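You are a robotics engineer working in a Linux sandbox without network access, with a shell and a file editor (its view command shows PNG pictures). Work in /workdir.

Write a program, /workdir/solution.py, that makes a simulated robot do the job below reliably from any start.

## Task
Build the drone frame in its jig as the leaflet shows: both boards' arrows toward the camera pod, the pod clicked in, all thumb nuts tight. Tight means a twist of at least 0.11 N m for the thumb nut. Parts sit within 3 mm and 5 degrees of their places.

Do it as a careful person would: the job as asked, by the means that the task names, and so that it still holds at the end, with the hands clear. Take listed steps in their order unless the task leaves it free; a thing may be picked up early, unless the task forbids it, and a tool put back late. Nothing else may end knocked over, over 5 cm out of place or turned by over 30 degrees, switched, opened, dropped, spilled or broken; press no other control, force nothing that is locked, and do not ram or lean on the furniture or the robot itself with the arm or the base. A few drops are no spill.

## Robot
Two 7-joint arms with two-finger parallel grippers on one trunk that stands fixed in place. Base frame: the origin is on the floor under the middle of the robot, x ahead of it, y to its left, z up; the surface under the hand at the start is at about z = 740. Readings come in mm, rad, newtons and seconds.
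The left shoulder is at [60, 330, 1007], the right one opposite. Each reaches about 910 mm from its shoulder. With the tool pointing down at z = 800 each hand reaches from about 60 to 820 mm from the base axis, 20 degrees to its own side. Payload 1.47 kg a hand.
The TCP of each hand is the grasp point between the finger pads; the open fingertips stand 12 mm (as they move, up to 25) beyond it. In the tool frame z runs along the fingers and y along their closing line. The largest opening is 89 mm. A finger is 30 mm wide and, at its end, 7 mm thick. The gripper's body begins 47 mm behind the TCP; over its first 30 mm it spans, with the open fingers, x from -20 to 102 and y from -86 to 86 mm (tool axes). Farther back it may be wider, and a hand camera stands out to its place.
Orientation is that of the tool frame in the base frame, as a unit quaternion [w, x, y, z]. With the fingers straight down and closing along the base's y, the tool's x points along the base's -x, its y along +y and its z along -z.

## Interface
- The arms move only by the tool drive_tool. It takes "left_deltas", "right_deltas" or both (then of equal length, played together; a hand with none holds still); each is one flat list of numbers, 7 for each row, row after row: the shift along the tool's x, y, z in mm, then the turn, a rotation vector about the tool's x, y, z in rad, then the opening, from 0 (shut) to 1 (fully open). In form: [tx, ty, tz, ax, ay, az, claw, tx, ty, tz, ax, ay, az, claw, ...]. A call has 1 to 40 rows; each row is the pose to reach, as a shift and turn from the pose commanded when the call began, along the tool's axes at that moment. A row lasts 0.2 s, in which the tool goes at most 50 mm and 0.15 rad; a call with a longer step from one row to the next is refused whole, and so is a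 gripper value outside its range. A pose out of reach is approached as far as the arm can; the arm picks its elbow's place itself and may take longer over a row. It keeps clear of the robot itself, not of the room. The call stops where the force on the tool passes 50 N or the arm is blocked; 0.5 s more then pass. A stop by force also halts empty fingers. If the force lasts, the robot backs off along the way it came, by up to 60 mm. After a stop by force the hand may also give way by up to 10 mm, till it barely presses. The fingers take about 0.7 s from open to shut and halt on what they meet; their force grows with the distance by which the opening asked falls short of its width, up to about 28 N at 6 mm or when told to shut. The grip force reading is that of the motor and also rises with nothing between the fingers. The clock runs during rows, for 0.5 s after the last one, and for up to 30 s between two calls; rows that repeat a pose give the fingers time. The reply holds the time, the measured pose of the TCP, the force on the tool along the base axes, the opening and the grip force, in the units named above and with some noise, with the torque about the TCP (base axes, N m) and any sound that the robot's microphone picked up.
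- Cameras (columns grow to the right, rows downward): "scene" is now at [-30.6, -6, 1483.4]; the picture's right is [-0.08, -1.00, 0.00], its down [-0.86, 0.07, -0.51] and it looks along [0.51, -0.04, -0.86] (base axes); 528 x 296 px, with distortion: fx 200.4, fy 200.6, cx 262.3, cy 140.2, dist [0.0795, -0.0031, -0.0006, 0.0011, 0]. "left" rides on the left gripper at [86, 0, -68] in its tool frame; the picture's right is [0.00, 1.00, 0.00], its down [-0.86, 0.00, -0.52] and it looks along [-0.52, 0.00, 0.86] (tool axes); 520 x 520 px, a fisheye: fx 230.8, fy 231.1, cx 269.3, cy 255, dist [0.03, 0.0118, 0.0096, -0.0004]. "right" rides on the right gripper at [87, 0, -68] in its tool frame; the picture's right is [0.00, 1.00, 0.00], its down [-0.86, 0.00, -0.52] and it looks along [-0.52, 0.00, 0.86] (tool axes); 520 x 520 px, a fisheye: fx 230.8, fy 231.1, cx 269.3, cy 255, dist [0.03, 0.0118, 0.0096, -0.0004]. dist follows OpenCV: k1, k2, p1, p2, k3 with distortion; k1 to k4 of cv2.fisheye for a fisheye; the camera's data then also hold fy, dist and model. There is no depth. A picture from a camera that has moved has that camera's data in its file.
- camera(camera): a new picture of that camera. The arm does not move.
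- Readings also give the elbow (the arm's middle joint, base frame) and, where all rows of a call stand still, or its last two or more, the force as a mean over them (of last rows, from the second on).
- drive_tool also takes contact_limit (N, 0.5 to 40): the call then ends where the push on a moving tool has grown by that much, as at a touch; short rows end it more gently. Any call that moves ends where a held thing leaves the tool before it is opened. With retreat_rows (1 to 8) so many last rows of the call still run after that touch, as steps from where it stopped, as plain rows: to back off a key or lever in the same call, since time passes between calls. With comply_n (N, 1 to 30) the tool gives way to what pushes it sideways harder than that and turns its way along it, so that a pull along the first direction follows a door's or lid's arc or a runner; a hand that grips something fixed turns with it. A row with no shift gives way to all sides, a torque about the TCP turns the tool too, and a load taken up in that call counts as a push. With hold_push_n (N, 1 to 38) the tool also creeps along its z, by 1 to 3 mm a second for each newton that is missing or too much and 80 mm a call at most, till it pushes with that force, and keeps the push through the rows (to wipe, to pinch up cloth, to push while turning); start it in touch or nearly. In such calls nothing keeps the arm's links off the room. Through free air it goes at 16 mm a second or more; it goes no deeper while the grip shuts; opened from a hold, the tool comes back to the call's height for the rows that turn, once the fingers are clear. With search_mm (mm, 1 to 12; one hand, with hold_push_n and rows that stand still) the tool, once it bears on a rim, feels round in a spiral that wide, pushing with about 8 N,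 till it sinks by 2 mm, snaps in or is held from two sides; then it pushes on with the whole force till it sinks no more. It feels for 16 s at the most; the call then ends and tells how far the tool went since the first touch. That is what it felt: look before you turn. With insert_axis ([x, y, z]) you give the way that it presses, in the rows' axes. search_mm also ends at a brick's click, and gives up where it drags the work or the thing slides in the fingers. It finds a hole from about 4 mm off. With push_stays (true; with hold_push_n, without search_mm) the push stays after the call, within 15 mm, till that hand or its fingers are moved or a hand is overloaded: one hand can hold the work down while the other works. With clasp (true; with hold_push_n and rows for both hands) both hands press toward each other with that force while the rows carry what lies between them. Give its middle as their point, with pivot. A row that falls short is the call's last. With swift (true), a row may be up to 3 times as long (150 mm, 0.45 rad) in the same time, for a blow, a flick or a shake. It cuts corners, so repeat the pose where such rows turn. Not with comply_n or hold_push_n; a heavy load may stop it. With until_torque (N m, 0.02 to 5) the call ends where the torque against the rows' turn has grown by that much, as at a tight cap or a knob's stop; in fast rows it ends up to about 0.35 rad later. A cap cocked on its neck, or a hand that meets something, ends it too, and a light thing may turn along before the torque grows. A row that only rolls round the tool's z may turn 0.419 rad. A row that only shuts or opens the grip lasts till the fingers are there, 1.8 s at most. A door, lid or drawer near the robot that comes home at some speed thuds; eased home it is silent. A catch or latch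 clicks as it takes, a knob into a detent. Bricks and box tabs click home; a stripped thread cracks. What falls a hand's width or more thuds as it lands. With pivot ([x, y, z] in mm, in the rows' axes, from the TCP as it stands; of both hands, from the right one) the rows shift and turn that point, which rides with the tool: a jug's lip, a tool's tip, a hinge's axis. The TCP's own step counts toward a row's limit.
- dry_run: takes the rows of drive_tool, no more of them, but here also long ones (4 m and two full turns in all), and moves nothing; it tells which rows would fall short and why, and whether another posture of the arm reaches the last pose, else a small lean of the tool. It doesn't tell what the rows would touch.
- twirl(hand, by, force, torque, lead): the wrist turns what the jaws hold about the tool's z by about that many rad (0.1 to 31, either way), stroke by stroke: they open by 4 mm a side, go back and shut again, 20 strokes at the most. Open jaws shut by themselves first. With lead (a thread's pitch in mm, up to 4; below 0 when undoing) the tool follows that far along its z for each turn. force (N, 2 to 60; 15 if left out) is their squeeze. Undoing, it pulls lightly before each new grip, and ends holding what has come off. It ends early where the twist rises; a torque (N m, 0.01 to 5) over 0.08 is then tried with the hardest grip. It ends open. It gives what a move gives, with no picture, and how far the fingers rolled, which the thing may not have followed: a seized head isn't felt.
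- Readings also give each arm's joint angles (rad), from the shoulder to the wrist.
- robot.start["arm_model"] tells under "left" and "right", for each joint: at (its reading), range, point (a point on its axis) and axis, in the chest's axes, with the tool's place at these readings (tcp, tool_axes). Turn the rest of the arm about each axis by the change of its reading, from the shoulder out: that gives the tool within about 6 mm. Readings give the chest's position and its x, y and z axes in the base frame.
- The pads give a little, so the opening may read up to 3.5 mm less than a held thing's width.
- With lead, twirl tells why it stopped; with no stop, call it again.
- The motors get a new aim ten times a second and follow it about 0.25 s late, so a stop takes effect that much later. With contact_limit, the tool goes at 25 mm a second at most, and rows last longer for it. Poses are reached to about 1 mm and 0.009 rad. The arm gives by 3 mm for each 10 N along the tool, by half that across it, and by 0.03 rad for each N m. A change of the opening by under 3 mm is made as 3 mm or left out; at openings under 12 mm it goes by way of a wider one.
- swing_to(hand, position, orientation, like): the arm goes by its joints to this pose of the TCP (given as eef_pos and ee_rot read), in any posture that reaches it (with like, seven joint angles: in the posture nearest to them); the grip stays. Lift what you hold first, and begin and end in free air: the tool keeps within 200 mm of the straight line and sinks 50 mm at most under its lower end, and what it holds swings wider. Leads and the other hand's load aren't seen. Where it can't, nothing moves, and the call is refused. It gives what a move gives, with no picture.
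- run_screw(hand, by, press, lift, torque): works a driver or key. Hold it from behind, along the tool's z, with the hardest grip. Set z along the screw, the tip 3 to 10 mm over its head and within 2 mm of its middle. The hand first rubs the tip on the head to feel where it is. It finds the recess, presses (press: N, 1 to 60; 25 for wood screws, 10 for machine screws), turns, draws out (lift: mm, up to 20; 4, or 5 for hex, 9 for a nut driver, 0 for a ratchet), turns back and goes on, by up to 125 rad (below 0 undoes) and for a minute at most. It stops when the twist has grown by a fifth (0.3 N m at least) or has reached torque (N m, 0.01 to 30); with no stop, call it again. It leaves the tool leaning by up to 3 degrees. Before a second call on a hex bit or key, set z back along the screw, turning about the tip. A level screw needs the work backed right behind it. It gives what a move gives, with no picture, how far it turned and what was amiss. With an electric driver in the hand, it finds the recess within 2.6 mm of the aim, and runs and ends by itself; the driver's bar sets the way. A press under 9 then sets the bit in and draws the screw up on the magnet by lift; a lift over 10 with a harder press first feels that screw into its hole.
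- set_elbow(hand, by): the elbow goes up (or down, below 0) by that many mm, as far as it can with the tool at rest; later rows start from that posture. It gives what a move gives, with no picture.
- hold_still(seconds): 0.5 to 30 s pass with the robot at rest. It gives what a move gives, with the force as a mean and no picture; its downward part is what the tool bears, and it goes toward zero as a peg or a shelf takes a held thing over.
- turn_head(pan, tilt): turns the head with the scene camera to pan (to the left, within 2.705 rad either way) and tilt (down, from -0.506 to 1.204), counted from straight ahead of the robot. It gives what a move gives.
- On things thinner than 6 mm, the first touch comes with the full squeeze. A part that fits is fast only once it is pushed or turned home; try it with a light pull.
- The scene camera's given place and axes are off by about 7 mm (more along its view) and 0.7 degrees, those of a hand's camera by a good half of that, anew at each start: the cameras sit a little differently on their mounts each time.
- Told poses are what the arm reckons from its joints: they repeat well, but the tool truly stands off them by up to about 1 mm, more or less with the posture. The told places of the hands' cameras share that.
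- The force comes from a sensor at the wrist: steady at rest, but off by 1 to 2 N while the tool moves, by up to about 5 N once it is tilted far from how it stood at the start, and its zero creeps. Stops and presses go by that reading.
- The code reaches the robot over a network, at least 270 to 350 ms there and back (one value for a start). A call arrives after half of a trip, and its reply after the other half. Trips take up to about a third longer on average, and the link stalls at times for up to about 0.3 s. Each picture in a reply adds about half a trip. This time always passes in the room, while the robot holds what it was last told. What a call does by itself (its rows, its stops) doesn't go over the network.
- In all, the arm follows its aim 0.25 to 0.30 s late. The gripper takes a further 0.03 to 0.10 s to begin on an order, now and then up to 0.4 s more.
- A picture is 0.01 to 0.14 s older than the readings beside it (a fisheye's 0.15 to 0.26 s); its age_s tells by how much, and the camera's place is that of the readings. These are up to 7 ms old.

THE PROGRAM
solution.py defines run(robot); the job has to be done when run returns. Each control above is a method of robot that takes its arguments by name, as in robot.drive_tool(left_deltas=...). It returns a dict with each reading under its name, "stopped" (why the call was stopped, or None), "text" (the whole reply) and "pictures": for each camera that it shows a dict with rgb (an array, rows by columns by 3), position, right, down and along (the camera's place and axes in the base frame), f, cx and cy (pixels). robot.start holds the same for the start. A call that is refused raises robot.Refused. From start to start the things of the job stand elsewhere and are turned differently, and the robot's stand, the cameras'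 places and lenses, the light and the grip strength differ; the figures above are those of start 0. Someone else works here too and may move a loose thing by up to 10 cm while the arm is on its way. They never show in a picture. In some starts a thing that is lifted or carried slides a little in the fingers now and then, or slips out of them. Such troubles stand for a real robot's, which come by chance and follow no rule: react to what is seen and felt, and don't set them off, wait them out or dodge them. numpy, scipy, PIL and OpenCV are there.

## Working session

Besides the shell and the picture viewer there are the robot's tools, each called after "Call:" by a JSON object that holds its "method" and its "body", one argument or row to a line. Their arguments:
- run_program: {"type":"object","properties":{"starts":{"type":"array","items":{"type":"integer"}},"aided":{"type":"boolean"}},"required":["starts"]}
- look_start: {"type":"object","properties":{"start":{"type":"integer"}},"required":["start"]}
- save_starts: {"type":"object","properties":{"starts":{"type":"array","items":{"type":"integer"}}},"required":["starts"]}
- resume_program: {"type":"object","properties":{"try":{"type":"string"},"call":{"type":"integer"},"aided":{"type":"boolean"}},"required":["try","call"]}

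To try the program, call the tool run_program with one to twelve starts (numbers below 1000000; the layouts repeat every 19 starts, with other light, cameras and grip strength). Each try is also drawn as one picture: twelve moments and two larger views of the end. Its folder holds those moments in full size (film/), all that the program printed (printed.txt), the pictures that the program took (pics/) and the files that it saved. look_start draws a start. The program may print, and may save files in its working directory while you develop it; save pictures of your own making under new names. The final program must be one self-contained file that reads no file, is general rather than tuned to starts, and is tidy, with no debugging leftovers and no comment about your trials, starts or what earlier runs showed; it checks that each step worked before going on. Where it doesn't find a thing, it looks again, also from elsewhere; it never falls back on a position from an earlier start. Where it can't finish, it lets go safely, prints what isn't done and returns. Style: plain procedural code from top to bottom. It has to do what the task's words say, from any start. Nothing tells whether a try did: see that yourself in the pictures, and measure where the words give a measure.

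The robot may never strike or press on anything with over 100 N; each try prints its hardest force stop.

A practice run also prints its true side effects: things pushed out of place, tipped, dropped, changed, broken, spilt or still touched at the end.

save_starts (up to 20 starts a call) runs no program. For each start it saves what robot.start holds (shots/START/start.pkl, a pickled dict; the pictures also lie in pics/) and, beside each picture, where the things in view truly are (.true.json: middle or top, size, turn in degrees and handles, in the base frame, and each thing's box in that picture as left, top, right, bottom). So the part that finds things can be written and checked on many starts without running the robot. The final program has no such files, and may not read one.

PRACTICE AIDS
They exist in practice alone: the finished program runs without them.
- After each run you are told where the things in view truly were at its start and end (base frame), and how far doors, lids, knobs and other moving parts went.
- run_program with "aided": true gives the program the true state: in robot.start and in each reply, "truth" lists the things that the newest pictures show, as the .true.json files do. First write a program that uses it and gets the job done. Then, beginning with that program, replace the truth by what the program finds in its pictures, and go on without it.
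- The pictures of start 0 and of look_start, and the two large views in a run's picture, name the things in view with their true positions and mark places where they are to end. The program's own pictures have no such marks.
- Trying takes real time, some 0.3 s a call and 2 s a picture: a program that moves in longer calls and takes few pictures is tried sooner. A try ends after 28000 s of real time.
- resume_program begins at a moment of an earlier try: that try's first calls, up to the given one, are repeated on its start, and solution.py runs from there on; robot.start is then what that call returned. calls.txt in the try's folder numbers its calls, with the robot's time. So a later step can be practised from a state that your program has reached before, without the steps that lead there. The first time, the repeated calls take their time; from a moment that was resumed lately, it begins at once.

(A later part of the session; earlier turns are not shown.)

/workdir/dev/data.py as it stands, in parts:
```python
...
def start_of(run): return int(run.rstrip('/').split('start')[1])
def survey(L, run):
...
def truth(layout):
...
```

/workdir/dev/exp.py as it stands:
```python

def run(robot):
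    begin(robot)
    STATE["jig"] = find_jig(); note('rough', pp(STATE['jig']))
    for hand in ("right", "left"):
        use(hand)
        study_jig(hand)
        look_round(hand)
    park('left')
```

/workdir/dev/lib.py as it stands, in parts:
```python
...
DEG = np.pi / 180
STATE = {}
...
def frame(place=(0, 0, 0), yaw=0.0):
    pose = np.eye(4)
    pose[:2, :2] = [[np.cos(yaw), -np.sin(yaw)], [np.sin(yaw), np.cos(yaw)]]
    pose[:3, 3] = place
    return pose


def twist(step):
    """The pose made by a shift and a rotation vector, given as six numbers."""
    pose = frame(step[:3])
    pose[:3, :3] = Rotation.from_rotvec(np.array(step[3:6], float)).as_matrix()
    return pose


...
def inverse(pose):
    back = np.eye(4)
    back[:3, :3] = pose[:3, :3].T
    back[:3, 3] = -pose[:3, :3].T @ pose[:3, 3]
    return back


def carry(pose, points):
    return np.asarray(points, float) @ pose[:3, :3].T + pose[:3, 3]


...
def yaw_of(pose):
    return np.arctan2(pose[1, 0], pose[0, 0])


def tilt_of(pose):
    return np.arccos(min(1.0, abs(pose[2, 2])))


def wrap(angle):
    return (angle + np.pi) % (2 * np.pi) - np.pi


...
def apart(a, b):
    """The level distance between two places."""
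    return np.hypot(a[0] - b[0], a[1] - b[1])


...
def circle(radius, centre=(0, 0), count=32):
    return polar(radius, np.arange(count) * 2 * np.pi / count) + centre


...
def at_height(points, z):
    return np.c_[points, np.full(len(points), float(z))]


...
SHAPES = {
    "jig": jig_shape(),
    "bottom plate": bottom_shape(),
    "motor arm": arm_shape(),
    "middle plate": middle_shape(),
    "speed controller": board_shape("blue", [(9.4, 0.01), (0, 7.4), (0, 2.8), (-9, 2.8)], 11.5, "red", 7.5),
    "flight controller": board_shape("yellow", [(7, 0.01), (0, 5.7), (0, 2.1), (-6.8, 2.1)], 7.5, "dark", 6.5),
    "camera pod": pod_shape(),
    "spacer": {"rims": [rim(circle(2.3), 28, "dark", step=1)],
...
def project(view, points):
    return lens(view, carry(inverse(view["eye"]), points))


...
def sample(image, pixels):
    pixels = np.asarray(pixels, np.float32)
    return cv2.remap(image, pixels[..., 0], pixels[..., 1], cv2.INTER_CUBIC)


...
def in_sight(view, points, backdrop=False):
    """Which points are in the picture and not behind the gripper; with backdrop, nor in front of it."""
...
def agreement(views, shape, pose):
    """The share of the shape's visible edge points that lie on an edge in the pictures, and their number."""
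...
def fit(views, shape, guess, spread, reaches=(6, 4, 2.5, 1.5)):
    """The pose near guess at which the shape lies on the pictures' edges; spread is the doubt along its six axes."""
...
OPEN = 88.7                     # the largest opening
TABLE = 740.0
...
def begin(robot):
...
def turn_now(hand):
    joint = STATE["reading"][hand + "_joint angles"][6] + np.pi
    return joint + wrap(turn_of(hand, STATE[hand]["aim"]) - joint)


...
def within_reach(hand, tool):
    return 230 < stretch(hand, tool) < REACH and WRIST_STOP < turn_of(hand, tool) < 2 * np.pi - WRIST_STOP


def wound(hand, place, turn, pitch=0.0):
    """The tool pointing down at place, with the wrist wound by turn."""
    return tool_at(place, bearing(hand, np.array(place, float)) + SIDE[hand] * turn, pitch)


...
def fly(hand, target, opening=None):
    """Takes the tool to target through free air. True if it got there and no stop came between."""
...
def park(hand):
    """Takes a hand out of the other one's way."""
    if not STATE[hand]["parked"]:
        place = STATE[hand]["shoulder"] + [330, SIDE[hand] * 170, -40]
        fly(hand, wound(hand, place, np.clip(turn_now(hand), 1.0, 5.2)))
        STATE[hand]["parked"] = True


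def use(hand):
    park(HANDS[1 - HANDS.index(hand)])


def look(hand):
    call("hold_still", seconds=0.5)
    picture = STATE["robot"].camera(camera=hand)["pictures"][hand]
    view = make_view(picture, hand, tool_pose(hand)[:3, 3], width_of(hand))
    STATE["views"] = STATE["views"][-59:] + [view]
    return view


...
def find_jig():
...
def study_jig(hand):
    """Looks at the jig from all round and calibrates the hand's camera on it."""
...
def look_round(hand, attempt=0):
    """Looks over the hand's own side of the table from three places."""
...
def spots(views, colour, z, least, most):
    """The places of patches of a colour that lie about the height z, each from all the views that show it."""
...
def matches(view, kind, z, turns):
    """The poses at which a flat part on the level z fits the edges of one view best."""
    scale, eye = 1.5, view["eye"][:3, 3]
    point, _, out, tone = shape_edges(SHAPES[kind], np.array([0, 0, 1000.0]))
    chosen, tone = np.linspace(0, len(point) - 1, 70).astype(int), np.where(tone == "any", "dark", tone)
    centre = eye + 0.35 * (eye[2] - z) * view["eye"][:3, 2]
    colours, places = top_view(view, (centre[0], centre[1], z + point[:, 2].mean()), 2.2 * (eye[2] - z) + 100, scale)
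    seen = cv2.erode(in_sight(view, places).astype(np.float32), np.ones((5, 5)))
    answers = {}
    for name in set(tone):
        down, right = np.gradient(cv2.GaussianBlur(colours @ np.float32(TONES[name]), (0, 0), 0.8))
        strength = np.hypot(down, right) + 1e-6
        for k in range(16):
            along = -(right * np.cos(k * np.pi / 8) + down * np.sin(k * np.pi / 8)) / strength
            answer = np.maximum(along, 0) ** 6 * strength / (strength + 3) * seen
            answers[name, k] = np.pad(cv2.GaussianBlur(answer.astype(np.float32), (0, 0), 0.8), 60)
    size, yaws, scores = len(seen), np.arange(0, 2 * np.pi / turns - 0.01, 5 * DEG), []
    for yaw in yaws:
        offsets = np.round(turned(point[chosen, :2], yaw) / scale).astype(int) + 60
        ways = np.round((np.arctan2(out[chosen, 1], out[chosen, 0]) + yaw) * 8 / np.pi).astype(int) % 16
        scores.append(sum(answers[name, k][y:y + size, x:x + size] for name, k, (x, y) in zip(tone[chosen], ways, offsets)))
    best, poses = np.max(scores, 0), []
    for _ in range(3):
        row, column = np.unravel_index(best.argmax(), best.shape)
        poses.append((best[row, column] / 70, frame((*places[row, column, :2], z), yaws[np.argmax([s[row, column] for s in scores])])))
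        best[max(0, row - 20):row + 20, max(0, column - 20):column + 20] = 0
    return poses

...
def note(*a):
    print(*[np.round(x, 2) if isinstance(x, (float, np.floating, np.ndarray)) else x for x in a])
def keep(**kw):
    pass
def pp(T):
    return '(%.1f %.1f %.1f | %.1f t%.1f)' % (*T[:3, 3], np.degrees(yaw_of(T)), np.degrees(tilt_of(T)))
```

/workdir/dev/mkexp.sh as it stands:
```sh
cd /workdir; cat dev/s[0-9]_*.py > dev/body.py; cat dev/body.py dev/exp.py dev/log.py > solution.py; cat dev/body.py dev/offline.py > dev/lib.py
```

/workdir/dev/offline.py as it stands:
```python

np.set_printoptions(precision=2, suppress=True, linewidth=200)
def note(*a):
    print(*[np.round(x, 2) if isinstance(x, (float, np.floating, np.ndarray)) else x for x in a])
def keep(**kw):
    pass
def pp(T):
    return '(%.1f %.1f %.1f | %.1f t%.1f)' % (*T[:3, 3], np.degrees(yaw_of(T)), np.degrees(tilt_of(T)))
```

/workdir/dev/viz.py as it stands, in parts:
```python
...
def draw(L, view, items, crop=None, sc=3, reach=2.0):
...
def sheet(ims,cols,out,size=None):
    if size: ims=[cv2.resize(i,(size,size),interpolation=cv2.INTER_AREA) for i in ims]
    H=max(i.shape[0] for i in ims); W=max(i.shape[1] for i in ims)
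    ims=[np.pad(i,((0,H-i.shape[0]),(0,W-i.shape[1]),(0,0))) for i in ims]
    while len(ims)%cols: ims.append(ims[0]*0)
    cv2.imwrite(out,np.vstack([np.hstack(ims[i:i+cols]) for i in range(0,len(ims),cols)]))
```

```bash
cd /workdir/dev; python3 - <<'E'
s=open('s6_parts.py').read()
s=s.replace("""    chosen, tone = np.linspace(0, len(point) - 1, 70).astype(int), np.where(tone == "any", "dark", tone)
""","""    chosen = np.linspace(0, len(point) - 1, 70).astype(int)
""").replace("np.maximum(along, 0) ** 6","""np.maximum(np.abs(along) if name == "any" else along, 0) ** 6""")
s+='''

def best_views(views, place, size, count=4):
    """The views that show the surroundings of a place best."""
    ring = place + at_height(circle(size, count=8), 0)
    costs = [np.linalg.norm(view["eye"][:3, 3] - place) + apart(view["eye"][:3, 3], place) + 500 * np.mean(~in_sight(view, ring))
             for view in views]
    return [views[i] for i in np.argsort(costs)[:count] if costs[i] < min(min(costs) + 220, 640)]


def arm_guesses(views, motor):
    """The poses of an arm with this motor at which its beam lies on the darkest stripes of the pictures."""
    angles = [(yaw, pitch) for yaw in np.arange(-180, 180, 3) * DEG for pitch in np.arange(-24, 25, 8) * DEG]
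    poses = np.array([frame(motor, yaw) @ twist([0, 0, 0, 0, pitch, 0]) @ frame((-113.43, 0, -19)) for yaw, pitch in angles])
    stripes = np.array([[x, y, 4, 1] for x in np.arange(-2, 92, 8) for y in (-3, 3, -14, 14)])
    points = np.einsum("nij,kj->nki", poses, stripes)[..., :3]
    scores = np.zeros(len(poses))
    for view in views:
        grey = sample(cv2.GaussianBlur(view["rgb"].mean(2), (0, 0), 1), project(view, points)).reshape(len(poses), -1, 4)
        contrast = np.clip(grey[..., 2:].min(2) - grey[..., :2].max(2), -10, 40)
        scores += np.sum(contrast * in_sight(view, points).reshape(grey.shape).all(2), 1)
    scores[poses[:, 2, 3] < TABLE - 14] = 0
    yaws = np.array(angles)[:, 0]
    first = scores.argmax()
    return [poses[first], poses[np.where(np.abs(wrap(yaws - yaws[first])) > 0.3, scores, -1).argmax()]]
'''
open('s6_parts.py','w').write(s)
E
sh mkexp.sh; cd /workdir/dev; cat > t6.py <<'E'
import lib as L, data, viz, cv2, numpy as np, sys, time
ims=[]
for run in data.RUNS:
    vs=data.survey(L,run); lay=data.start_of(run)%19; tr=data.truth(lay)
    vs=[v for v in vs if v['hand']=='left']
    print('--',data.start_of(run),lay)
    t0=time.time()
    T=[x for x in tr if x[0]=='motor arm']; s=''
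    for m in L.spots(vs,'red',770,420,1400):
        bv=L.best_views(vs,m,25)
        if not bv: continue
        res=[]
        for g in L.arm_guesses(bv,m):
            bv2=L.best_views(vs,L.carry(g,[60,0,3]),50)
            if not bv2: continue
            P=L.fit(bv2,L.SHAPES['motor arm'],g@L.frame((0,0,0)),[5,5,8,.15,.1,.05]); res.append((L.agreement(bv2,L.SHAPES['motor arm'],P),P,len(bv2),bv2[0]))
        if not res: continue
        a,P,n,v=max(res,key=lambda r:r[0]); c=L.carry(P,[60.7,0,19])
        d=[L.apart(c,t[1]) for t in T]; t=T[np.argmin(d)]
        if min(d)<15:
            s+='\n  OK %.2f/%d n%d'%(*a,n)+' d=%s yaw %.1f tilt %.1f (%d) z %.1f rp %s'%((c-t[1]).round(1),np.degrees(L.wrap(L.yaw_of(P)-np.radians(t[2]))),np.degrees(L.tilt_of(P)),t[3],P[2,3],np.degrees(np.arcsin(P[2,[1,0]])).round(1))
            if t[3]>6: ims.append(viz.draw(L,v,[('motor arm',P)],crop=200,sc=2))
        else: s+=' | bad %.2f/%d %s'%(*a,m.round())
    print(s,'%.1f s'%(time.time()-t0))
viz.sheet(ims,4,'/workdir/tmp/a.png')
E
python3 t6.py | cut -c1-250
```

```text
-- 20 1

  OK 0.83/489 n2 d=[-0.1  0.2 -0. ] yaw 0.3 tilt 2.3 (0) z 754.1 rp [ 2.1 -1.1]
  OK 0.75/716 n3 d=[ 0.2  0.7 -1.9] yaw 0.1 tilt 0.8 (0) z 750.4 rp [-0.5  0.6]
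  OK 0.90/731 n3 d=[ 0.1  1.4 -1.2] yaw -0.2 tilt 4.6 (0) z 752.8 rp [-4.5 -0.8]
  OK 0.77/923 n4 d=[-0.3  0.5 -1.1] yaw 0.4 tilt 1.7 (2) z 750.7 rp [1.2 1.1] | bad 0.40/473 [ 419. -308.  760.] 1.4 s
-- 21 2

  OK 0.61/724 n3 d=[ 0.   0.7 -9.6] yaw -1.5 tilt 9.3 (0) z 734.0 rp [-1.6  9.1]
  OK 0.62/718 n3 d=[ 0.5 -1.2 -8.7] yaw 0.5 tilt 9.9 (0) z 736.1 rp [-5.6  8.1]
  OK 0.93/488 n2 d=[-0.6 -0.1  0.7] yaw -0.0 tilt 0.9 (0) z 754.4 rp [ 0.7 -0.6]
  OK 0.58/964 n4 d=[ 0.5  3.  -2.2] yaw -3.0 tilt 5.5 (0) z 748.9 rp [-5.2  1.8] | bad 0.32/477 [ 367. -235.  761.] 1.2 s
-- 23 4

  OK 0.94/482 n2 d=[-1.1 -0.9 -2.3] yaw 0.0 tilt 2.4 (0) z 738.1 rp [-2.4 -0.3] | bad 0.58/481 [626. 314. 768.]
  OK 0.91/424 n2 d=[-0.4  0.5 -0.3] yaw 0.3 tilt 10.9 (10) z 763.5 rp [ -0.5 -10.9]
  OK 0.81/926 n4 d=[-0.2  0.5 -1.2] yaw -0.7 tilt 3.1 (0) z 753.0 rp [-2.9 -1.1] | bad 0.35/469 [ 417. -208.  761.] 1.2 s
-- 5 5

  OK 0.94/721 n3 d=[-0.3  0.5 -0.4] yaw 0.2 tilt 1.7 (0) z 753.2 rp [ 1.6 -0.6]
  OK 0.94/734 n3 d=[-0.3  0.9 -0.4] yaw -0.0 tilt 0.9 (0) z 753.2 rp [-0.7 -0.6]
  OK 0.92/734 n3 d=[-0.3  1.3 -1. ] yaw -0.2 tilt 3.9 (0) z 752.4 rp [-3.9 -0.4]
  OK 0.83/483 n2 d=[-0.8  0.5 -0.9] yaw -0.2 tilt 9.6 (9) z 755.3 rp [ 5.9 -7.5] | bad 0.41/703 [ 524. -247.  760.] | bad 0.42/947 [704. 211. 770.] 1.7 s
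-- 25 6

  OK 0.93/488 n2 d=[ 0.3  0.7 -0.6] yaw 0.2 tilt 0.4 (0) z 752.8 rp [ 0.1 -0.4]
  OK 0.91/704 n3 d=[-0.3  1.  -0.7] yaw -0.1 tilt 2.4 (0) z 753.0 rp [-2.3 -0.6]
  OK 0.99/488 n2 d=[ 0.6 -0.3 -1.4] yaw -0.5 tilt 2.1 (0) z 739.3 rp [-2.  -0.6]
  OK 0.81/754 n4 d=[-0.1  0.3 -0.1] yaw 0.4 tilt 1.2 (0) z 753.4 rp [-1.1 -0.5] | bad 0.36/243 [290.  17. 770.] 1.1 s
-- 26 7

  OK 0.52/723 n3 d=[  0.3   0.3 -11.1] yaw -0.4 tilt 13.8 (0) z 732.1 rp [-9.6  9.8]
  OK 0.92/489 n2 d=[-0.6  0.5 -0.5] yaw 0.7 tilt 2.6 (0) z 740.3 rp [ 2.5 -0.8]
  OK 0.87/490 n2 d=[-0.4  1.  -0.9] yaw -0.1 tilt 3.6 (3) z 750.9 rp [ 2.4 -2.6]
  OK 0.78/931 n4 d=[-0.  -0.1 -1. ] yaw -0.7 tilt 3.7 (0) z 753.1 rp [-3.6 -1. ] | bad 0.33/458 [ 368. -159.  761.] 1.3 s
-- 8 8

  OK 0.91/488 n2 d=[0.1 0.6 0. ] yaw 0.2 tilt 1.2 (0) z 753.4 rp [ 1.2 -0.3]
  OK 0.95/488 n2 d=[-0.3  0.6 -0.6] yaw 0.3 tilt 1.9 (0) z 739.8 rp [ 1.8 -0.4]
  OK 0.90/489 n2 d=[ 0.1  1.3 -0.5] yaw -0.2 tilt 3.2 (0) z 753.0 rp [-3.2 -0.5]
  OK 0.80/897 n4 d=[0.1 0.1 0. ] yaw 0.0 tilt 1.4 (0) z 753.4 rp [-1.3 -0.4] | bad 0.28/232 [ 419. -160.  761.] | bad 0.32/480 [298.  26. 770.] 1.5 s
-- 28 9

  OK 0.89/489 n2 d=[-0.3  0.2 -0.4] yaw 0.5 tilt 1.0 (0) z 752.7 rp [ 1.  -0.1]
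  OK 0.78/967 n4 d=[-0.3  0.4 -0.5] yaw 0.4 tilt 0.7 (0) z 753.1 rp [-0.3 -0.6]
  OK 0.64/486 n2 d=[ -0.4  -1.1 -11.2] yaw 2.2 tilt 10.4 (0) z 731.7 rp [-3. 10.]
  OK 0.97/484 n2 d=[-0.9 -0.  -1.6] yaw 0.2 tilt 4.4 (0) z 739.2 rp [ 4.3 -0.6] | bad 0.32/471 [ 426. -246.  761.] | bad 0.46/235 [926. 155. 770.] | bad 0.42/233 [839.  98. 770.] 1.5 s
-- 10 10

  OK 0.85/721 n3 d=[-0.7 -0.1  0.2] yaw 0.6 tilt 0.5 (0) z 753.7 rp [ 0.2 -0.5]
  OK 0.96/719 n3 d=[-1.5 -0.8 -0.5] yaw 0.6 tilt 3.4 (0) z 753.3 rp [ 3.3 -0.7]
  OK 0.94/725 n3 d=[-0.8 -1.1 -0.6] yaw 0.9 tilt 3.9 (0) z 753.7 rp [ 3.7 -1.1]
  OK 0.88/484 n2 d=[-1.5 -0.6 -2.7] yaw -0.0 tilt 5.7 (0) z 736.4 rp [-5.6  0.9] | bad 0.24/409 [ 518. -109.  761.] 1.2 s
-- 30 11

  OK 0.91/733 n3 d=[-0.8  0.7  0.3] yaw -0.3 tilt 3.1 (0) z 754.1 rp [-3.  -0.7]
  OK 0.93/448 n2 d=[-1.4  0.9 -0.5] yaw 0.4 tilt 15.7 (22) z 742.4 rp [-15.6   0.8]
  OK 0.82/905 n4 d=[-0.8  1.2 -0. ] yaw -0.8 tilt 6.3 (0) z 754.2 rp [-6.2 -1.1]
  OK 0.95/658 n3 d=[-1.   0.9 -0.2] yaw 0.9 tilt 4.0 (0) z 741.0 rp [ 3.9 -1.1] | bad 0.44/441 [ 474. -228.  761.] 1.3 s
-- 31 12

  OK 0.84/488 n2 d=[-0.2  0.1  0.6] yaw 0.6 tilt 2.7 (0) z 754.7 rp [ 2.5 -1. ]
  OK 0.90/675 n3 d=[ 0.2  0.8 -0.7] yaw -0.1 tilt 3.1 (0) z 752.9 rp [-3.1 -0.5]
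  OK 0.77/489 n2 d=[ 0.   0.6 -1.5] yaw 0.2 tilt 0.5 (0) z 751.0 rp [0.  0.5]
  OK 0.70/915 n4 d=[-0.9 -0.1 -0.8] yaw 0.0 tilt 5.0 (7) z 741.2 rp [1.4 4.8] | bad 0.27/426 [ 369. -108.  761.] 1.1 s
-- 32 13

  OK 0.89/488 n2 d=[-0.6  0.3 -0.2] yaw 0.1 tilt 1.0 (0) z 752.8 rp [1.  0.1]
  OK 0.88/720 n3 d=[-0.2  0.6 -0.2] yaw -0.1 tilt 0.7 (0) z 753.4 rp [-0.4 -0.5]
  OK 0.87/489 n2 d=[-0.6  0.7 -0.7] yaw -0.4 tilt 3.6 (0) z 752.4 rp [-3.6 -0.1]
  OK 0.51/849 n4 d=[ 0.2  1.1 -4. ] yaw -1.4 tilt 8.1 (0) z 746.1 rp [7.5 2.9] | bad 0.31/409 [ 469. -107.  762.] 1.2 s
-- 15 15

  OK 0.65/733 n3 d=[-0.1  0.4 -5. ] yaw 0.0 tilt 5.5 (0) z 742.8 rp [-2.1  5.1]
  OK 0.87/486 n2 d=[ 0.9  0.9 -0.2] yaw 0.4 tilt 6.4 (5) z 745.3 rp [4.8 4.3]
  OK 0.81/723 n3 d=[ 1.  -0.3  0.1] yaw 0.4 tilt 0.8 (0) z 753.8 rp [-0.5 -0.7]
  OK 0.89/835 n4 d=[-0.4  0.7  0.1] yaw 0.3 tilt 10.7 (9) z 757.7 rp [-7.2 -7.9] | bad 0.37/450 [ 447. -313.  762.] | bad 0.74/232 [ 341. -139.  770.] 1.3 s
-- 35 16

  OK 0.58/722 n3 d=[-0.6 -0.3 -7.6] yaw -0.4 tilt 7.3 (0) z 738.0 rp [-1.6  7.1]
  OK 0.84/731 n3 d=[-1.  -0.5 -0.5] yaw -0.1 tilt 6.0 (0) z 754.0 rp [-5.8 -1.3]
  OK 0.71/489 n2 d=[-1.3 -0.  -6.2] yaw -0.4 tilt 6.3 (0) z 741.2 rp [3.4 5.3]
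  OK 0.81/488 n2 d=[-0.7 -1.6 -0.6] yaw 0.1 tilt 10.3 (10) z 767.4 rp [ -1.1 -10.2] | bad 0.32/449 [ 417. -199.  770.] 1.1 s
-- 36 17

  OK 0.69/489 n2 d=[-0.8  0.5 -2.1] yaw -0.4 tilt 2.3 (0) z 749.4 rp [1.8 1.4]
  OK 0.67/490 n2 d=[-4.8  0.2  8.5] yaw -3.2 tilt 10.8 (26) z 761.3 rp [ 6. -9.]
  OK 0.51/963 n4 d=[  0.1   0.9 -11.2] yaw -0.5 tilt 14.1 (0) z 731.5 rp [-9.5 10.3]
  OK 0.87/488 n2 d=[ 0.   0.2 -1.1] yaw 0.6 tilt 6.4 (7) z 740.8 rp [2.4 6. ] | bad 0.28/480 [ 424. -201.  770.] 1.2 s
-- 37 18

  OK 0.89/713 n3 d=[-0.2 -0.1 -0.2] yaw 0.2 tilt 1.7 (0) z 753.3 rp [ 1.7 -0.5]
  OK 0.91/734 n3 d=[-0.1  0.4 -0.1] yaw -0.0 tilt 1.1 (0) z 753.8 rp [-0.7 -0.8]
  OK 0.44/734 n3 d=[-0.4  3.1 -5. ] yaw -2.6 tilt 12.3 (0) z 745.1 rp [-11.9   3.2]
  OK 0.94/489 n2 d=[-0.4  0.8 -1.4] yaw 0.2 tilt 6.2 (0) z 738.8 rp [ 6.2 -0.1] | bad 0.46/206 [378. -20. 770.] | bad 0.52/486 [765. 187. 770.] 1.4 s
```

View /workdir/tmp/a.png

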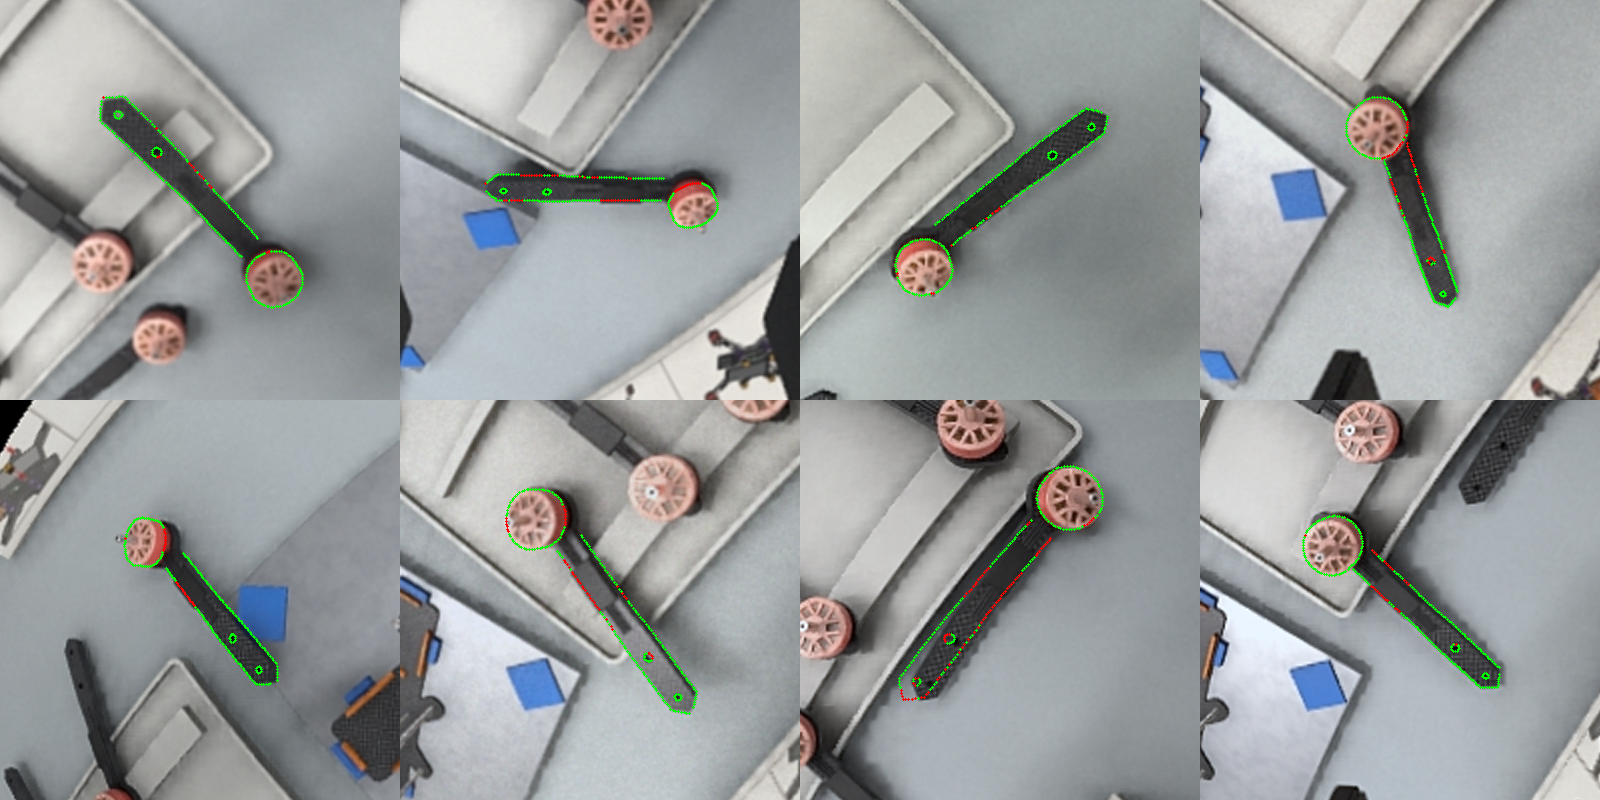

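```bash
cd /workdir/dev; python3 - <<'E'
s=open('s6_parts.py').read()
i=s.index('def arm_guesses')
s=s[:i]+'''def arm_guesses(views, motor):
    """For an arm with this motor and each of several tilts: the pose that puts its beam on the darkest stripe."""
    stripes = np.array([[x - 113.43, y, -15] for x in np.arange(-2, 92, 8) for y in (-3, 3, -14, 14)])
    greys = [cv2.GaussianBlur(view["rgb"].mean(2), (0, 0), 1) for view in views]
    guesses = []
    for roll, pitch in ((0, 0), (0, -6), (0, 6), (0, -12), (0, -20), (0, 12), (-22, 0), (22, 0)):
        poses = [frame(motor, yaw) @ twist([0, 0, 0, roll * DEG, pitch * DEG, 0]) for yaw in np.arange(0, 360, 2) * DEG]
        points, scores = np.array([carry(pose, stripes) for pose in poses]), 0
        for view, grey in zip(views, greys):
            values = sample(grey, project(view, points)).reshape(len(poses), -1, 4)
            contrast = np.clip(values[..., 2:].min(2) - values[..., :2].max(2), -10, 40)
            scores = scores + np.sum(contrast * in_sight(view, points).reshape(values.shape).all(2), 1)
        guesses.append(poses[scores.argmax()] @ frame((-113.43, 0, -19)))
    return [guess for guess in guesses if guess[2, 3] > TABLE - 10]
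'''
open('s6_parts.py','w').write(s)
s=open('t6.py').read()
s=s.replace("""            s+='\\n  OK %.2f/%d n%d'%(*a,n)+""","""            s+=' %.2f'%a[0]
            if t[3]>10 or a[0]<0.7 or abs(c[2]-t[1][2])>2.5 or abs(np.degrees(L.tilt_of(P))-t[3])>6: s+='\\n  OK %.2f/%d n%d'%(*a,n)+""").replace("if t[3]>6: ims","if t[3]>12 or a[0]<0.7: ims")
open('t6.py','w').write(s)
E
sh mkexp.sh; cd /workdir/dev; python3 t6.py | cut -c1-250
```

```text
-- 20 1
 0.84 0.87 0.90 0.78 | bad 0.32/473 [ 419. -308.  760.] 2.8 s
-- 21 2
 0.93 0.94 0.93 0.85 | bad 0.36/487 [ 367. -235.  761.] 2.6 s
-- 23 4
 0.94 0.89 0.99
  OK 0.99/245 n1 d=[-1.7  0.5 -3.6] yaw 0.6 tilt 7.7 (10) z 756.2 rp [-2.7 -7.2] 0.86 | bad 0.37/470 [ 417. -208.  761.] 2.5 s
-- 5 5
 0.94 0.95 0.92 0.85 | bad 0.38/472 [ 524. -247.  760.] 0.92 3.7 s
-- 25 6
 0.94 0.93 0.99 0.81 | bad 0.74/232 [290.  17. 770.] 2.6 s
-- 26 7
 0.82 0.93 0.88 0.84 | bad 0.33/457 [ 368. -159.  761.] 2.8 s
-- 8 8
 0.92 0.95 0.90 0.84 | bad 0.28/237 [ 419. -160.  761.] | bad 0.32/480 [298.  26. 770.] 3.0 s
-- 28 9
 0.89 0.78 0.83 0.98 | bad 0.26/476 [ 426. -246.  761.] | bad 0.38/234 [839.  98. 770.] 3.0 s
-- 10 10
 0.86 0.96 0.94 0.93
  OK 0.93/484 n2 d=[-2.7 -0.2 -0.5] yaw -1.4 tilt 7.2 (0) z 741.2 rp [-7.  -1.5] | bad 0.23/411 [ 518. -109.  761.] 2.6 s
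-- 30 11
 0.91 0.94
  OK 0.94/448 n2 d=[-1.6  0.9 -0.4] yaw 0.5 tilt 15.1 (22) z 742.6 rp [-15.1   0.6] 0.87 0.99 | bad 0.39/462 [ 474. -228.  761.] 2.9 s
-- 31 12
 0.86 0.91 0.90 0.75 | bad 0.34/245 [ 369. -108.  761.] 2.4 s
-- 32 13
 0.89 0.88 0.87 0.78
  OK 0.78/895 n4 d=[ 0.   1.1 -1.5] yaw -1.1 tilt 7.0 (0) z 753.0 rp [-6.9 -1.3] | bad 0.32/646 [ 469. -107.  762.] 2.6 s
-- 15 15
 0.91 0.88 0.81 0.89 | bad 0.38/448 [ 447. -313.  762.] | bad 0.70/232 [ 341. -139.  770.] 2.8 s
-- 35 16
 0.88 0.83 0.78 0.81 | bad 0.37/458 [ 417. -199.  770.] 2.6 s
-- 36 17
 0.81
  OK 0.81/488 n2 d=[-1.4  0.   3.8] yaw 0.0 tilt 3.9 (0) z 760.8 rp [ 1.2 -3.8] 0.96
  OK 0.96/488 n2 d=[-1.8 -0.8 -0.3] yaw -0.2 tilt 15.3 (26) z 742.8 rp [15.3  0.5] 0.81 0.87 | bad 0.40/245 [ 424. -201.  770.] 2.5 s
-- 37 18
 0.90 0.91 0.90 0.95
  OK 0.95/489 n2 d=[-0.6  0.7 -1.3] yaw 0.4 tilt 6.4 (0) z 739.4 rp [ 6.4 -0.6] | bad 0.46/181 [378. -20. 770.] | bad 0.53/489 [765. 187. 770.] 3.0 s
```

```bash
cd /workdir/dev; cat > t7.py <<'E'
import lib as L, data, viz, cv2, numpy as np, sys, time, pickle
out=[]
for run in data.RUNS:
    lay=data.start_of(run)%19; tr=[t for t in data.truth(lay) if t[0]=='camera pod']
    if not tr: continue
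    vs=data.survey(L,run); t=tr[0]
    for v in vs:
        c=t[1]
        if L.in_sight(v,c+np.c_[L.circle(30,count=6),np.zeros(6)]).all() and np.linalg.norm(v['eye'][:3,3]-c)<290:
            out.append((np.linalg.norm(v['eye'][:3,3]-c),lay,v,c,t[2]))
out.sort(key=lambda x:x[0]); print(len(out))
ims=[]
for d,lay,v,c,yaw in out[:24]:
    q=L.project(v,c); s=40
    im=cv2.resize(cv2.getRectSubPix(np.clip(v['rgb'],0,255).astype(np.uint8),(2*s,2*s),tuple(map(float,q)))[:,:,::-1],None,fx=3.3,fy=3.3,interpolation=cv2.INTER_CUBIC)
    e=L.carry(L.inverse(L.frame(c,np.radians(yaw+180))),v['eye'][:3,3])
    cv2.putText(im,'L%d %s'%(lay,e.round()),(3,14),0,0.45,(0,0,255),1); ims.append(im)
viz.sheet(ims,6,'/workdir/tmp/a.png')
E
python3 t7.py; grep -l "camera pod" ../runs/*/printed.txt; grep -n "camera pod" ../runs/*/printed.txt | head; grep -h -A0 "camera pod" ../shots/5/pics/000_*.true.json | python3 -c "
import sys,json
for l in sys.stdin:
    for t in json.loads(l)['things']:
        if t['name']=='camera pod': print(t)"
```

```text
16
../runs/005_start0/printed.txt
../runs/007_start0/printed.txt
../runs/011_start0/printed.txt
../runs/013_start0/printed.txt
../runs/005_start0/printed.txt:57:[{'name': 'motor arm', 'centre': [459.0, 372.0, 772.0], 'size': [143.0, 30.0, 38.0], 'yaw': 0.0, 'tilt': 0, 'foot_top_z': [753.0, 791.0]}, {'name': 'motor arm', 'centre': [459.0, 314.0, 772.0], 'size': [143.0, 30.0, 38.0], 'yaw': 0.0, 'tilt': 0, 'foot_top_z': [753.0, 791.0]}, {'name': 'motor arm', 'centre': [586.0, 238.0, 759.0], 'size': [143.0, 30.0, 38.0], 'yaw': -73.0, 'tilt': 0, 'foot_top_z': [740.0, 778.0]}, {'name': 'motor arm', 'centre': [459.0, 198.0, 772.0], 'size': [143.0, 30.0, 38.0], 'yaw': 0.0, 'tilt': 0, 'foot_top_z': [753.0, 791.0]}, {'name': 'middle plate', 'centre': [318.0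, 215.0, 755.0], 'size': [84.0, 84.0, 3.0], 'yaw': -90.0, 'tilt': 0, 'foot_top_z': [753.0, 756.0]}, {'name': 'top plate', 'centre': [318.0, 332.0, 756.0], 'size': [122.0, 84.0, 6.0], 'yaw': -90.0, 'tilt': 0, 'foot_top_z': [753.0, 759.0]}, {'name': 'speed controller', 'centre': [318.0, -210.0, 757.0], 'size': [45.0, 41.0, 8.0], 'yaw': -90.0, 'tilt': 0, 'foot_top_z': [753.0, 761.0]}, {'name': 'flight controller', 'centre': [318.0, -292.0, 757.0], 'size': [38.0, 38.0, 8.0], 'yaw': -90.0, 'tilt': 0, 'foot_top_z': [753.0, 761.0]}, {'name': 'spacer', 'centre': [508.0, -143.0, 754.0], 'size': [11.0, 11.0, 28.0], 'yaw': -92.0, 'tilt': 0, 'foot_top_z': [740.0, 768.0]}, {'name': 'spacer', 'centre': [587.0, -167.0, 754.0], 'size': [11.0, 11.0, 28.0], 'yaw': -20.0, 'tilt': 0, 'foot_top_z': [740.0, 768.0]}, {'name': 'spacer', 'centre': [607.0, -214.0, 754.0], 'size': [11.0, 11.0, 28.0], 'yaw': -113.0, 'tilt': 0, 'foot_top_z': [740.0, 768.0]}, {'name': 'thumb nut', 'centre': [255.0, -242.0, 745.0], 'size': [16.0, 16.0, 10.0], 'yaw': -139.0, 'tilt': 0, 'foot_top_z': [740.0, 750.0]}, {'name': 'thumb nut', 'centre': [405.0, -145.0, 745.0], 'size': [16.0, 16.0, 10.0], 'yaw': -20.0, 'tilt': 0, 'foot_top_z': [740.0, 750.0]}, {'name': 'thumb nut', 'centre': [420.0, -277.0, 751.0], 'size': [16.0, 16.0, 10.0], 'yaw': 47.0, 'tilt': 0, 'foot_top_z': [745.0, 756.0]}, {'name': 'thumb nut', 'centre': [406.0, -342.0, 751.0], 'size': [16.0, 16.0, 10.0], 'yaw': -34.0, 'tilt': 0, 'foot_top_z': [745.0, 756.0]}, {'name': 'camera pod', 'centre': [386.0, -219.0, 766.0], 'size': [58.0, 35.0, 41.0], 'yaw': 113.0, 'tilt': 0, 'foot_top_z': [745.0, 787.0]}]
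../runs/007_start0/printed.txt:64:[156 235s] camera pod (385.8 -218.6 745.5 | -64.4 t0.0) (np.float64(0.16483516483516483), 273)
../runs/007_start0/printed.txt:78:    place1(h, 'camera pod', held, J @ frame((78, 0, 0)), -270, 12, 46, stop=-1, push=True)
../runs/011_start0/printed.txt:19:[48 232s] camera pod (387.3 -219.8 745.8 | -67.9 t0.0) (np.float64(0.6167883211678832), 274)
../runs/013_start0/printed.txt:21:[48 231s] camera pod (387.2 -219.9 745.8 | -68.1 t0.0) (np.float64(0.6459854014598541), 274)
{'name': 'camera pod', 'centre': [605.0, -335.0, 766.0], 'size': [58.0, 35.0, 41.0], 'yaw': 82.0, 'tilt': 0, 'foot_top_z': [745.0, 787.0], 'box': [69, 258, 97, 282]}Traceback (most recent call last):
  File "<string>", line 4, in <module>
    for t in json.loads(l)['things']:
             ~~~~~~~~~~^^^
    return _default_decoder.decode(s)
           ~~~~~~~~~~~~~~~~~~~~~~~^^^
    obj, end = self.raw_decode(s, idx=_w(s, 0).end())
               ~~~~~~~~~~~~~~~^^^^^^^^^^^^^^^^^^^^^^^
    raise JSONDecodeError("Expecting value", s, err.value) from None
json.decoder.JSONDecodeError: Expecting value: line 1 column 1 (char 0)
```

View /workdir/tmp/a.png

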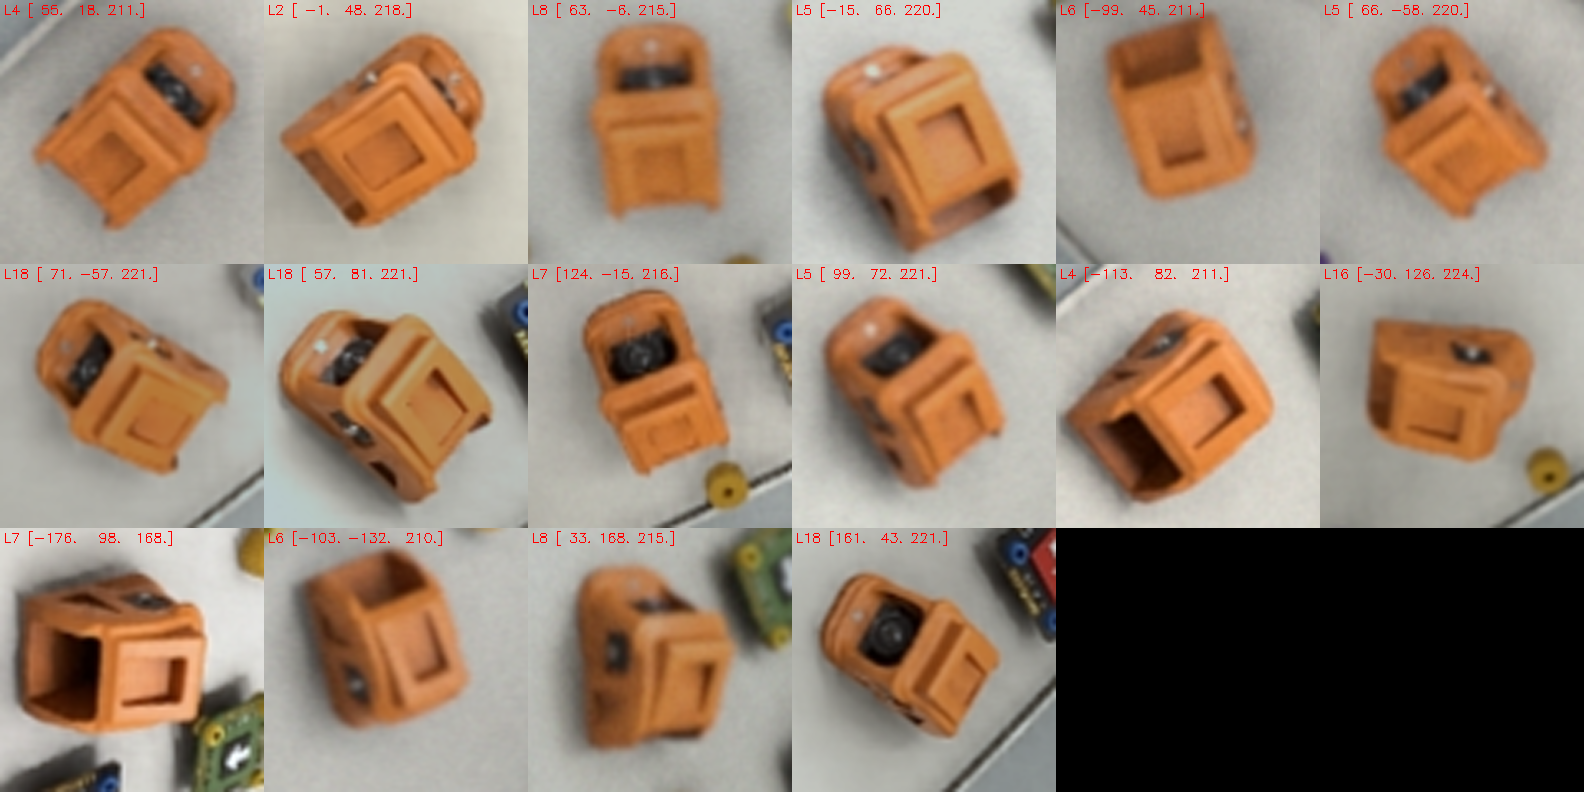

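```bash
cd /workdir/dev; cat > exp.py <<'E'

def orbit(hand, centre, stands):
    for turn, pitch, x, y, h in stands:
        t = wound(hand, centre + [0, 0, h], turn * DEG, pitch * DEG)
        t = t @ frame((x, y, 0))
        t[2, 3] = centre[2] + h
        if within_reach(hand, t) and fly(hand, t, OPEN):
            look(hand)

def run(robot):
    begin(robot)
    STATE["jig"] = find_jig(); note('rough', pp(STATE['jig']))
    for hand in ("left", "right"):
        use(hand)
        study_jig(hand)
        look_round(hand)
    pods = [p for p in spots(STATE['views'][-3:], 'orange', 768, 900, 4000) if apart(p, STATE['jig'][:3, 3]) < 450 and p[0] < STATE['jig'][0, 3] + 200]
    note(pods); keep(pod=pods)
    turns = [30, 75, 120, 165, 210, 255, 300, 340]
    if turn_now('right') > np.pi: turns = turns[::-1]
    orbit('right', pods[0], [(t, p, x, 0, 62) for t in turns for p, x in ((0, -30), (0, 25))])
    orbit('right', carry(STATE['jig'], [45, 0, 0]), [(t, 0, -20, 0, 95) for t in turns[::-1]])
    park('right')
E
sh mkexp.sh
```

```text
(no output)
```

Call:
{"method": "run_program", "body": {
  "starts": [0,3,14]
}}

```text
start 0: the program ran to its end; ended at 197 s after 127 calls; force stops 0; side effects: none; picture: runs/016_start0/film.png
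truly, at the start (base frame, mm): motor arm middle [459.0, 372.0, 772.0], turned 0.0 degrees; motor arm middle [459.0, 314.0, 772.0], turned 0.0 degrees; motor arm middle [586.0, 238.0, 759.0], turned -73.0 degrees; motor arm middle [459.0, 198.0, 772.0], turned 0.0 degrees; middle plate middle [318.0, 215.0, 755.0], turned -90.0 degrees; top plate middle [318.0, 332.0, 756.0], turned -90.0 degrees; speed controller middle [318.0, -210.0, 757.0], turned -90.0 degrees; flight controller middle [318.0, -292.0, 757.0], turned -90.0 degrees; spacer middle [554.0, -316.0, 754.0], turned -164.0 degrees; spacer middle [508.0, -143.0, 754.0], turned -92.0 degrees; spacer middle [587.0, -167.0, 754.0], turned -20.0 degrees; spacer middle [607.0, -214.0, 754.0], turned -113.0 degrees; thumb nut middle [255.0, -242.0, 745.0], turned -139.0 degrees; thumb nut middle [405.0, -145.0, 745.0], turned -20.0 degrees; thumb nut middle [420.0, -277.0, 751.0], turned 47.0 degrees; thumb nut middle [406.0, -342.0, 751.0], turned -34.0 degrees
truly, at the end (base frame, mm): motor arm middle [459.0, 372.0, 772.0], turned 0.0 degrees; motor arm middle [459.0, 314.0, 772.0], turned 0.0 degrees; motor arm middle [586.0, 238.0, 759.0], turned -73.0 degrees; motor arm middle [459.0, 198.0, 772.0], turned 0.0 degrees; middle plate middle [318.0, 215.0, 755.0], turned -90.0 degrees; top plate middle [318.0, 332.0, 756.0], turned -90.0 degrees; speed controller middle [318.0, -210.0, 757.0], turned -90.0 degrees; flight controller middle [318.0, -292.0, 757.0], turned -90.0 degrees; spacer middle [554.0, -316.0, 754.0], turned -164.0 degrees; spacer middle [508.0, -143.0, 754.0], turned -92.0 degrees; spacer middle [587.0, -167.0, 754.0], turned -20.0 degrees; spacer middle [607.0, -214.0, 754.0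], turned -113.0 degrees; thumb nut middle [255.0, -242.0, 745.0], turned -139.0 degrees; thumb nut middle [405.0, -145.0, 745.0], turned -20.0 degrees; thumb nut middle [420.0, -277.0, 751.0], turned 47.0 degrees; thumb nut middle [406.0, -342.0, 751.0], turned -34.0 degrees
[0 0s] rough (426.6 -0.2 753.0 | 89.7 t0.0)
[16 26s] calibrate left [-1.9   2.87 -0.09] [ 1.03  6.   -0.65] (429.5 -0.3 752.7 | 90.0 t0.0) 1.0 605
[41 65s] calibrate right [ 3.5  -1.98  7.14] [-1.07 -3.58  0.23] (430.0 0.3 753.0 | 90.1 t0.0) 1.0 598
[50 78s] [array([ 385.66, -218.8 ,  761.16])]
real 223 s, began 08:19:03

start 3: the program ran to its end; ended at 198 s after 127 calls; force stops 0; side effects: none; picture: runs/016_start3/film.png
truly, at the start (base frame, mm): motor arm middle [506.0, 319.0, 772.0], turned -1.0 degrees; motor arm middle [505.0, 261.0, 772.0], turned -1.0 degrees; motor arm middle [503.0, 203.0, 772.0], turned -1.0 degrees; motor arm middle [647.0, 145.0, 759.0], turned 108.0 degrees; middle plate middle [361.0, 166.0, 755.0], turned -91.0 degrees; top plate middle [364.0, 283.0, 756.0], turned -91.0 degrees; speed controller middle [368.0, -260.0, 757.0], turned -90.0 degrees; flight controller middle [368.0, -342.0, 757.0], turned -90.0 degrees; spacer middle [664.0, -197.0, 754.0], turned -86.0 degrees; spacer middle [659.0, -282.0, 754.0], turned 151.0 degrees; spacer middle [607.0, -324.0, 754.0], turned -164.0 degrees; spacer middle [639.0, -248.0, 754.0], turned 74.0 degrees; thumb nut middle [476.0, -233.0, 751.0], turned -32.0 degrees; thumb nut middle [420.0, -273.0, 751.0], turned -166.0 degrees; thumb nut middle [294.0, -341.0, 745.0], turned 88.0 degrees; thumb nut middle [444.0, -339.0, 751.0], turned 123.0 degrees
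truly, at the end (base frame, mm): motor arm middle [506.0, 319.0, 772.0], turned -1.0 degrees; motor arm middle [505.0, 261.0, 772.0], turned -1.0 degrees; motor arm middle [503.0, 203.0, 772.0], turned -1.0 degrees; motor arm middle [647.0, 145.0, 759.0], turned 108.0 degrees; middle plate middle [361.0, 166.0, 755.0], turned -91.0 degrees; top plate middle [364.0, 283.0, 756.0], turned -91.0 degrees; speed controller middle [368.0, -260.0, 757.0], turned -90.0 degrees; flight controller middle [368.0, -342.0, 757.0], turned -90.0 degrees; spacer middle [664.0, -197.0, 754.0], turned -86.0 degrees; spacer middle [659.0, -282.0, 754.0], turned 151.0 degrees; spacer middle [607.0, -324.0, 754.0], turned -164.0 degrees; spacer middle [639.0, -248.0, 754.0], turned 74.0 degrees; thumb nut middle [420.0, -273.0, 751.0], turned -166.0 degrees; thumb nut middle [294.0, -341.0, 745.0], turned 88.0 degrees; thumb nut middle [444.0, -339.0, 751.0], turned 123.0 degrees; camera pod middle [300.0, -216.0, 761.0], turned -94.0 degrees
[0 0s] rough (478.4 -49.6 753.0 | 89.7 t0.0)
[16 26s] calibrate left [-0.09  2.34 -1.17] [ 6.13  0.52 -1.82] (479.4 -50.0 752.2 | 89.9 t0.0) 1.0 607
[41 65s] calibrate right [ 4.88 -2.47  9.57] [2.05 0.69 0.14] (479.9 -49.3 752.6 | 90.1 t0.0) 1.0 600
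[50 78s] [array([ 304.59, -231.81,  768.  ])]
real 223 s, began 08:19:03

start 14: the program ran to its end; ended at 185 s after 123 calls; force stops 0; side effects: none; picture: runs/016_start14/film.png
truly, at the start (base frame, mm): motor arm middle [553.0, 311.0, 772.0], turned -3.0 degrees; motor arm middle [549.0, 253.0, 772.0], turned -3.0 degrees; motor arm middle [706.0, 220.0, 759.0], turned -125.0 degrees; motor arm middle [543.0, 137.0, 772.0], turned -3.0 degrees; middle plate middle [403.0, 162.0, 755.0], turned -93.0 degrees; top plate middle [409.0, 279.0, 756.0], turned -93.0 degrees; speed controller middle [418.0, -260.0, 757.0], turned -90.0 degrees; flight controller middle [418.0, -342.0, 757.0], turned -90.0 degrees; spacer middle [743.0, -189.0, 754.0], turned 78.0 degrees; spacer middle [694.0, -211.0, 754.0], turned -36.0 degrees; spacer middle [651.0, -278.0, 754.0], turned -155.0 degrees; spacer middle [594.0, -362.0, 759.0], turned 31.0 degrees; thumb nut middle [491.0, -225.0, 751.0], turned 107.0 degrees; thumb nut middle [368.0, -188.0, 745.0], turned -33.0 degrees; thumb nut middle [452.0, -437.0, 745.0], turned 43.0 degrees; thumb nut middle [349.0, -308.0, 745.0], turned 133.0 degrees
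truly, at the end (base frame, mm): motor arm middle [553.0, 311.0, 772.0], turned -3.0 degrees; motor arm middle [549.0, 253.0, 772.0], turned -3.0 degrees; motor arm middle [706.0, 220.0, 759.0], turned -125.0 degrees; motor arm middle [543.0, 137.0, 772.0], turned -3.0 degrees; middle plate middle [403.0, 162.0, 755.0], turned -93.0 degrees; top plate middle [409.0, 279.0, 756.0], turned -93.0 degrees; speed controller middle [418.0, -260.0, 757.0], turned -90.0 degrees; flight controller middle [418.0, -342.0, 757.0], turned -90.0 degrees; spacer middle [743.0, -189.0, 754.0], turned 78.0 degrees; spacer middle [694.0, -211.0, 754.0], turned -36.0 degrees; spacer middle [651.0, -278.0, 754.0], turned -155.0 degrees; spacer middle [594.0, -362.0, 759.0], turned 31.0 degrees; thumb nut middle [368.0, -188.0, 745.0], turned -33.0 degrees; thumb nut middle [452.0, -437.0, 745.0], turned 43.0 degrees; thumb nut middle [349.0, -308.0, 745.0], turned 133.0 degrees; camera pod middle [550.0, -315.0, 766.0], turned -95.0 degrees
[0 0s] rough (528.4 -45.3 753.0 | 90.5 t0.0)
[16 25s] calibrate left [-2.1   3.16 -8.06] [-0.88 -0.08  8.61] (530.0 -50.3 752.8 | 90.1 t0.0) 1.0 588
[41 64s] calibrate right [ 0.29 -1.46 -1.13] [ 1.04 -6.77 -0.72] (530.7 -49.5 752.5 | 90.1 t0.0) 1.0 608
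[50 76s] [array([ 550.2 , -318.09,  760.49])]
real 211 s, began 08:19:03
```

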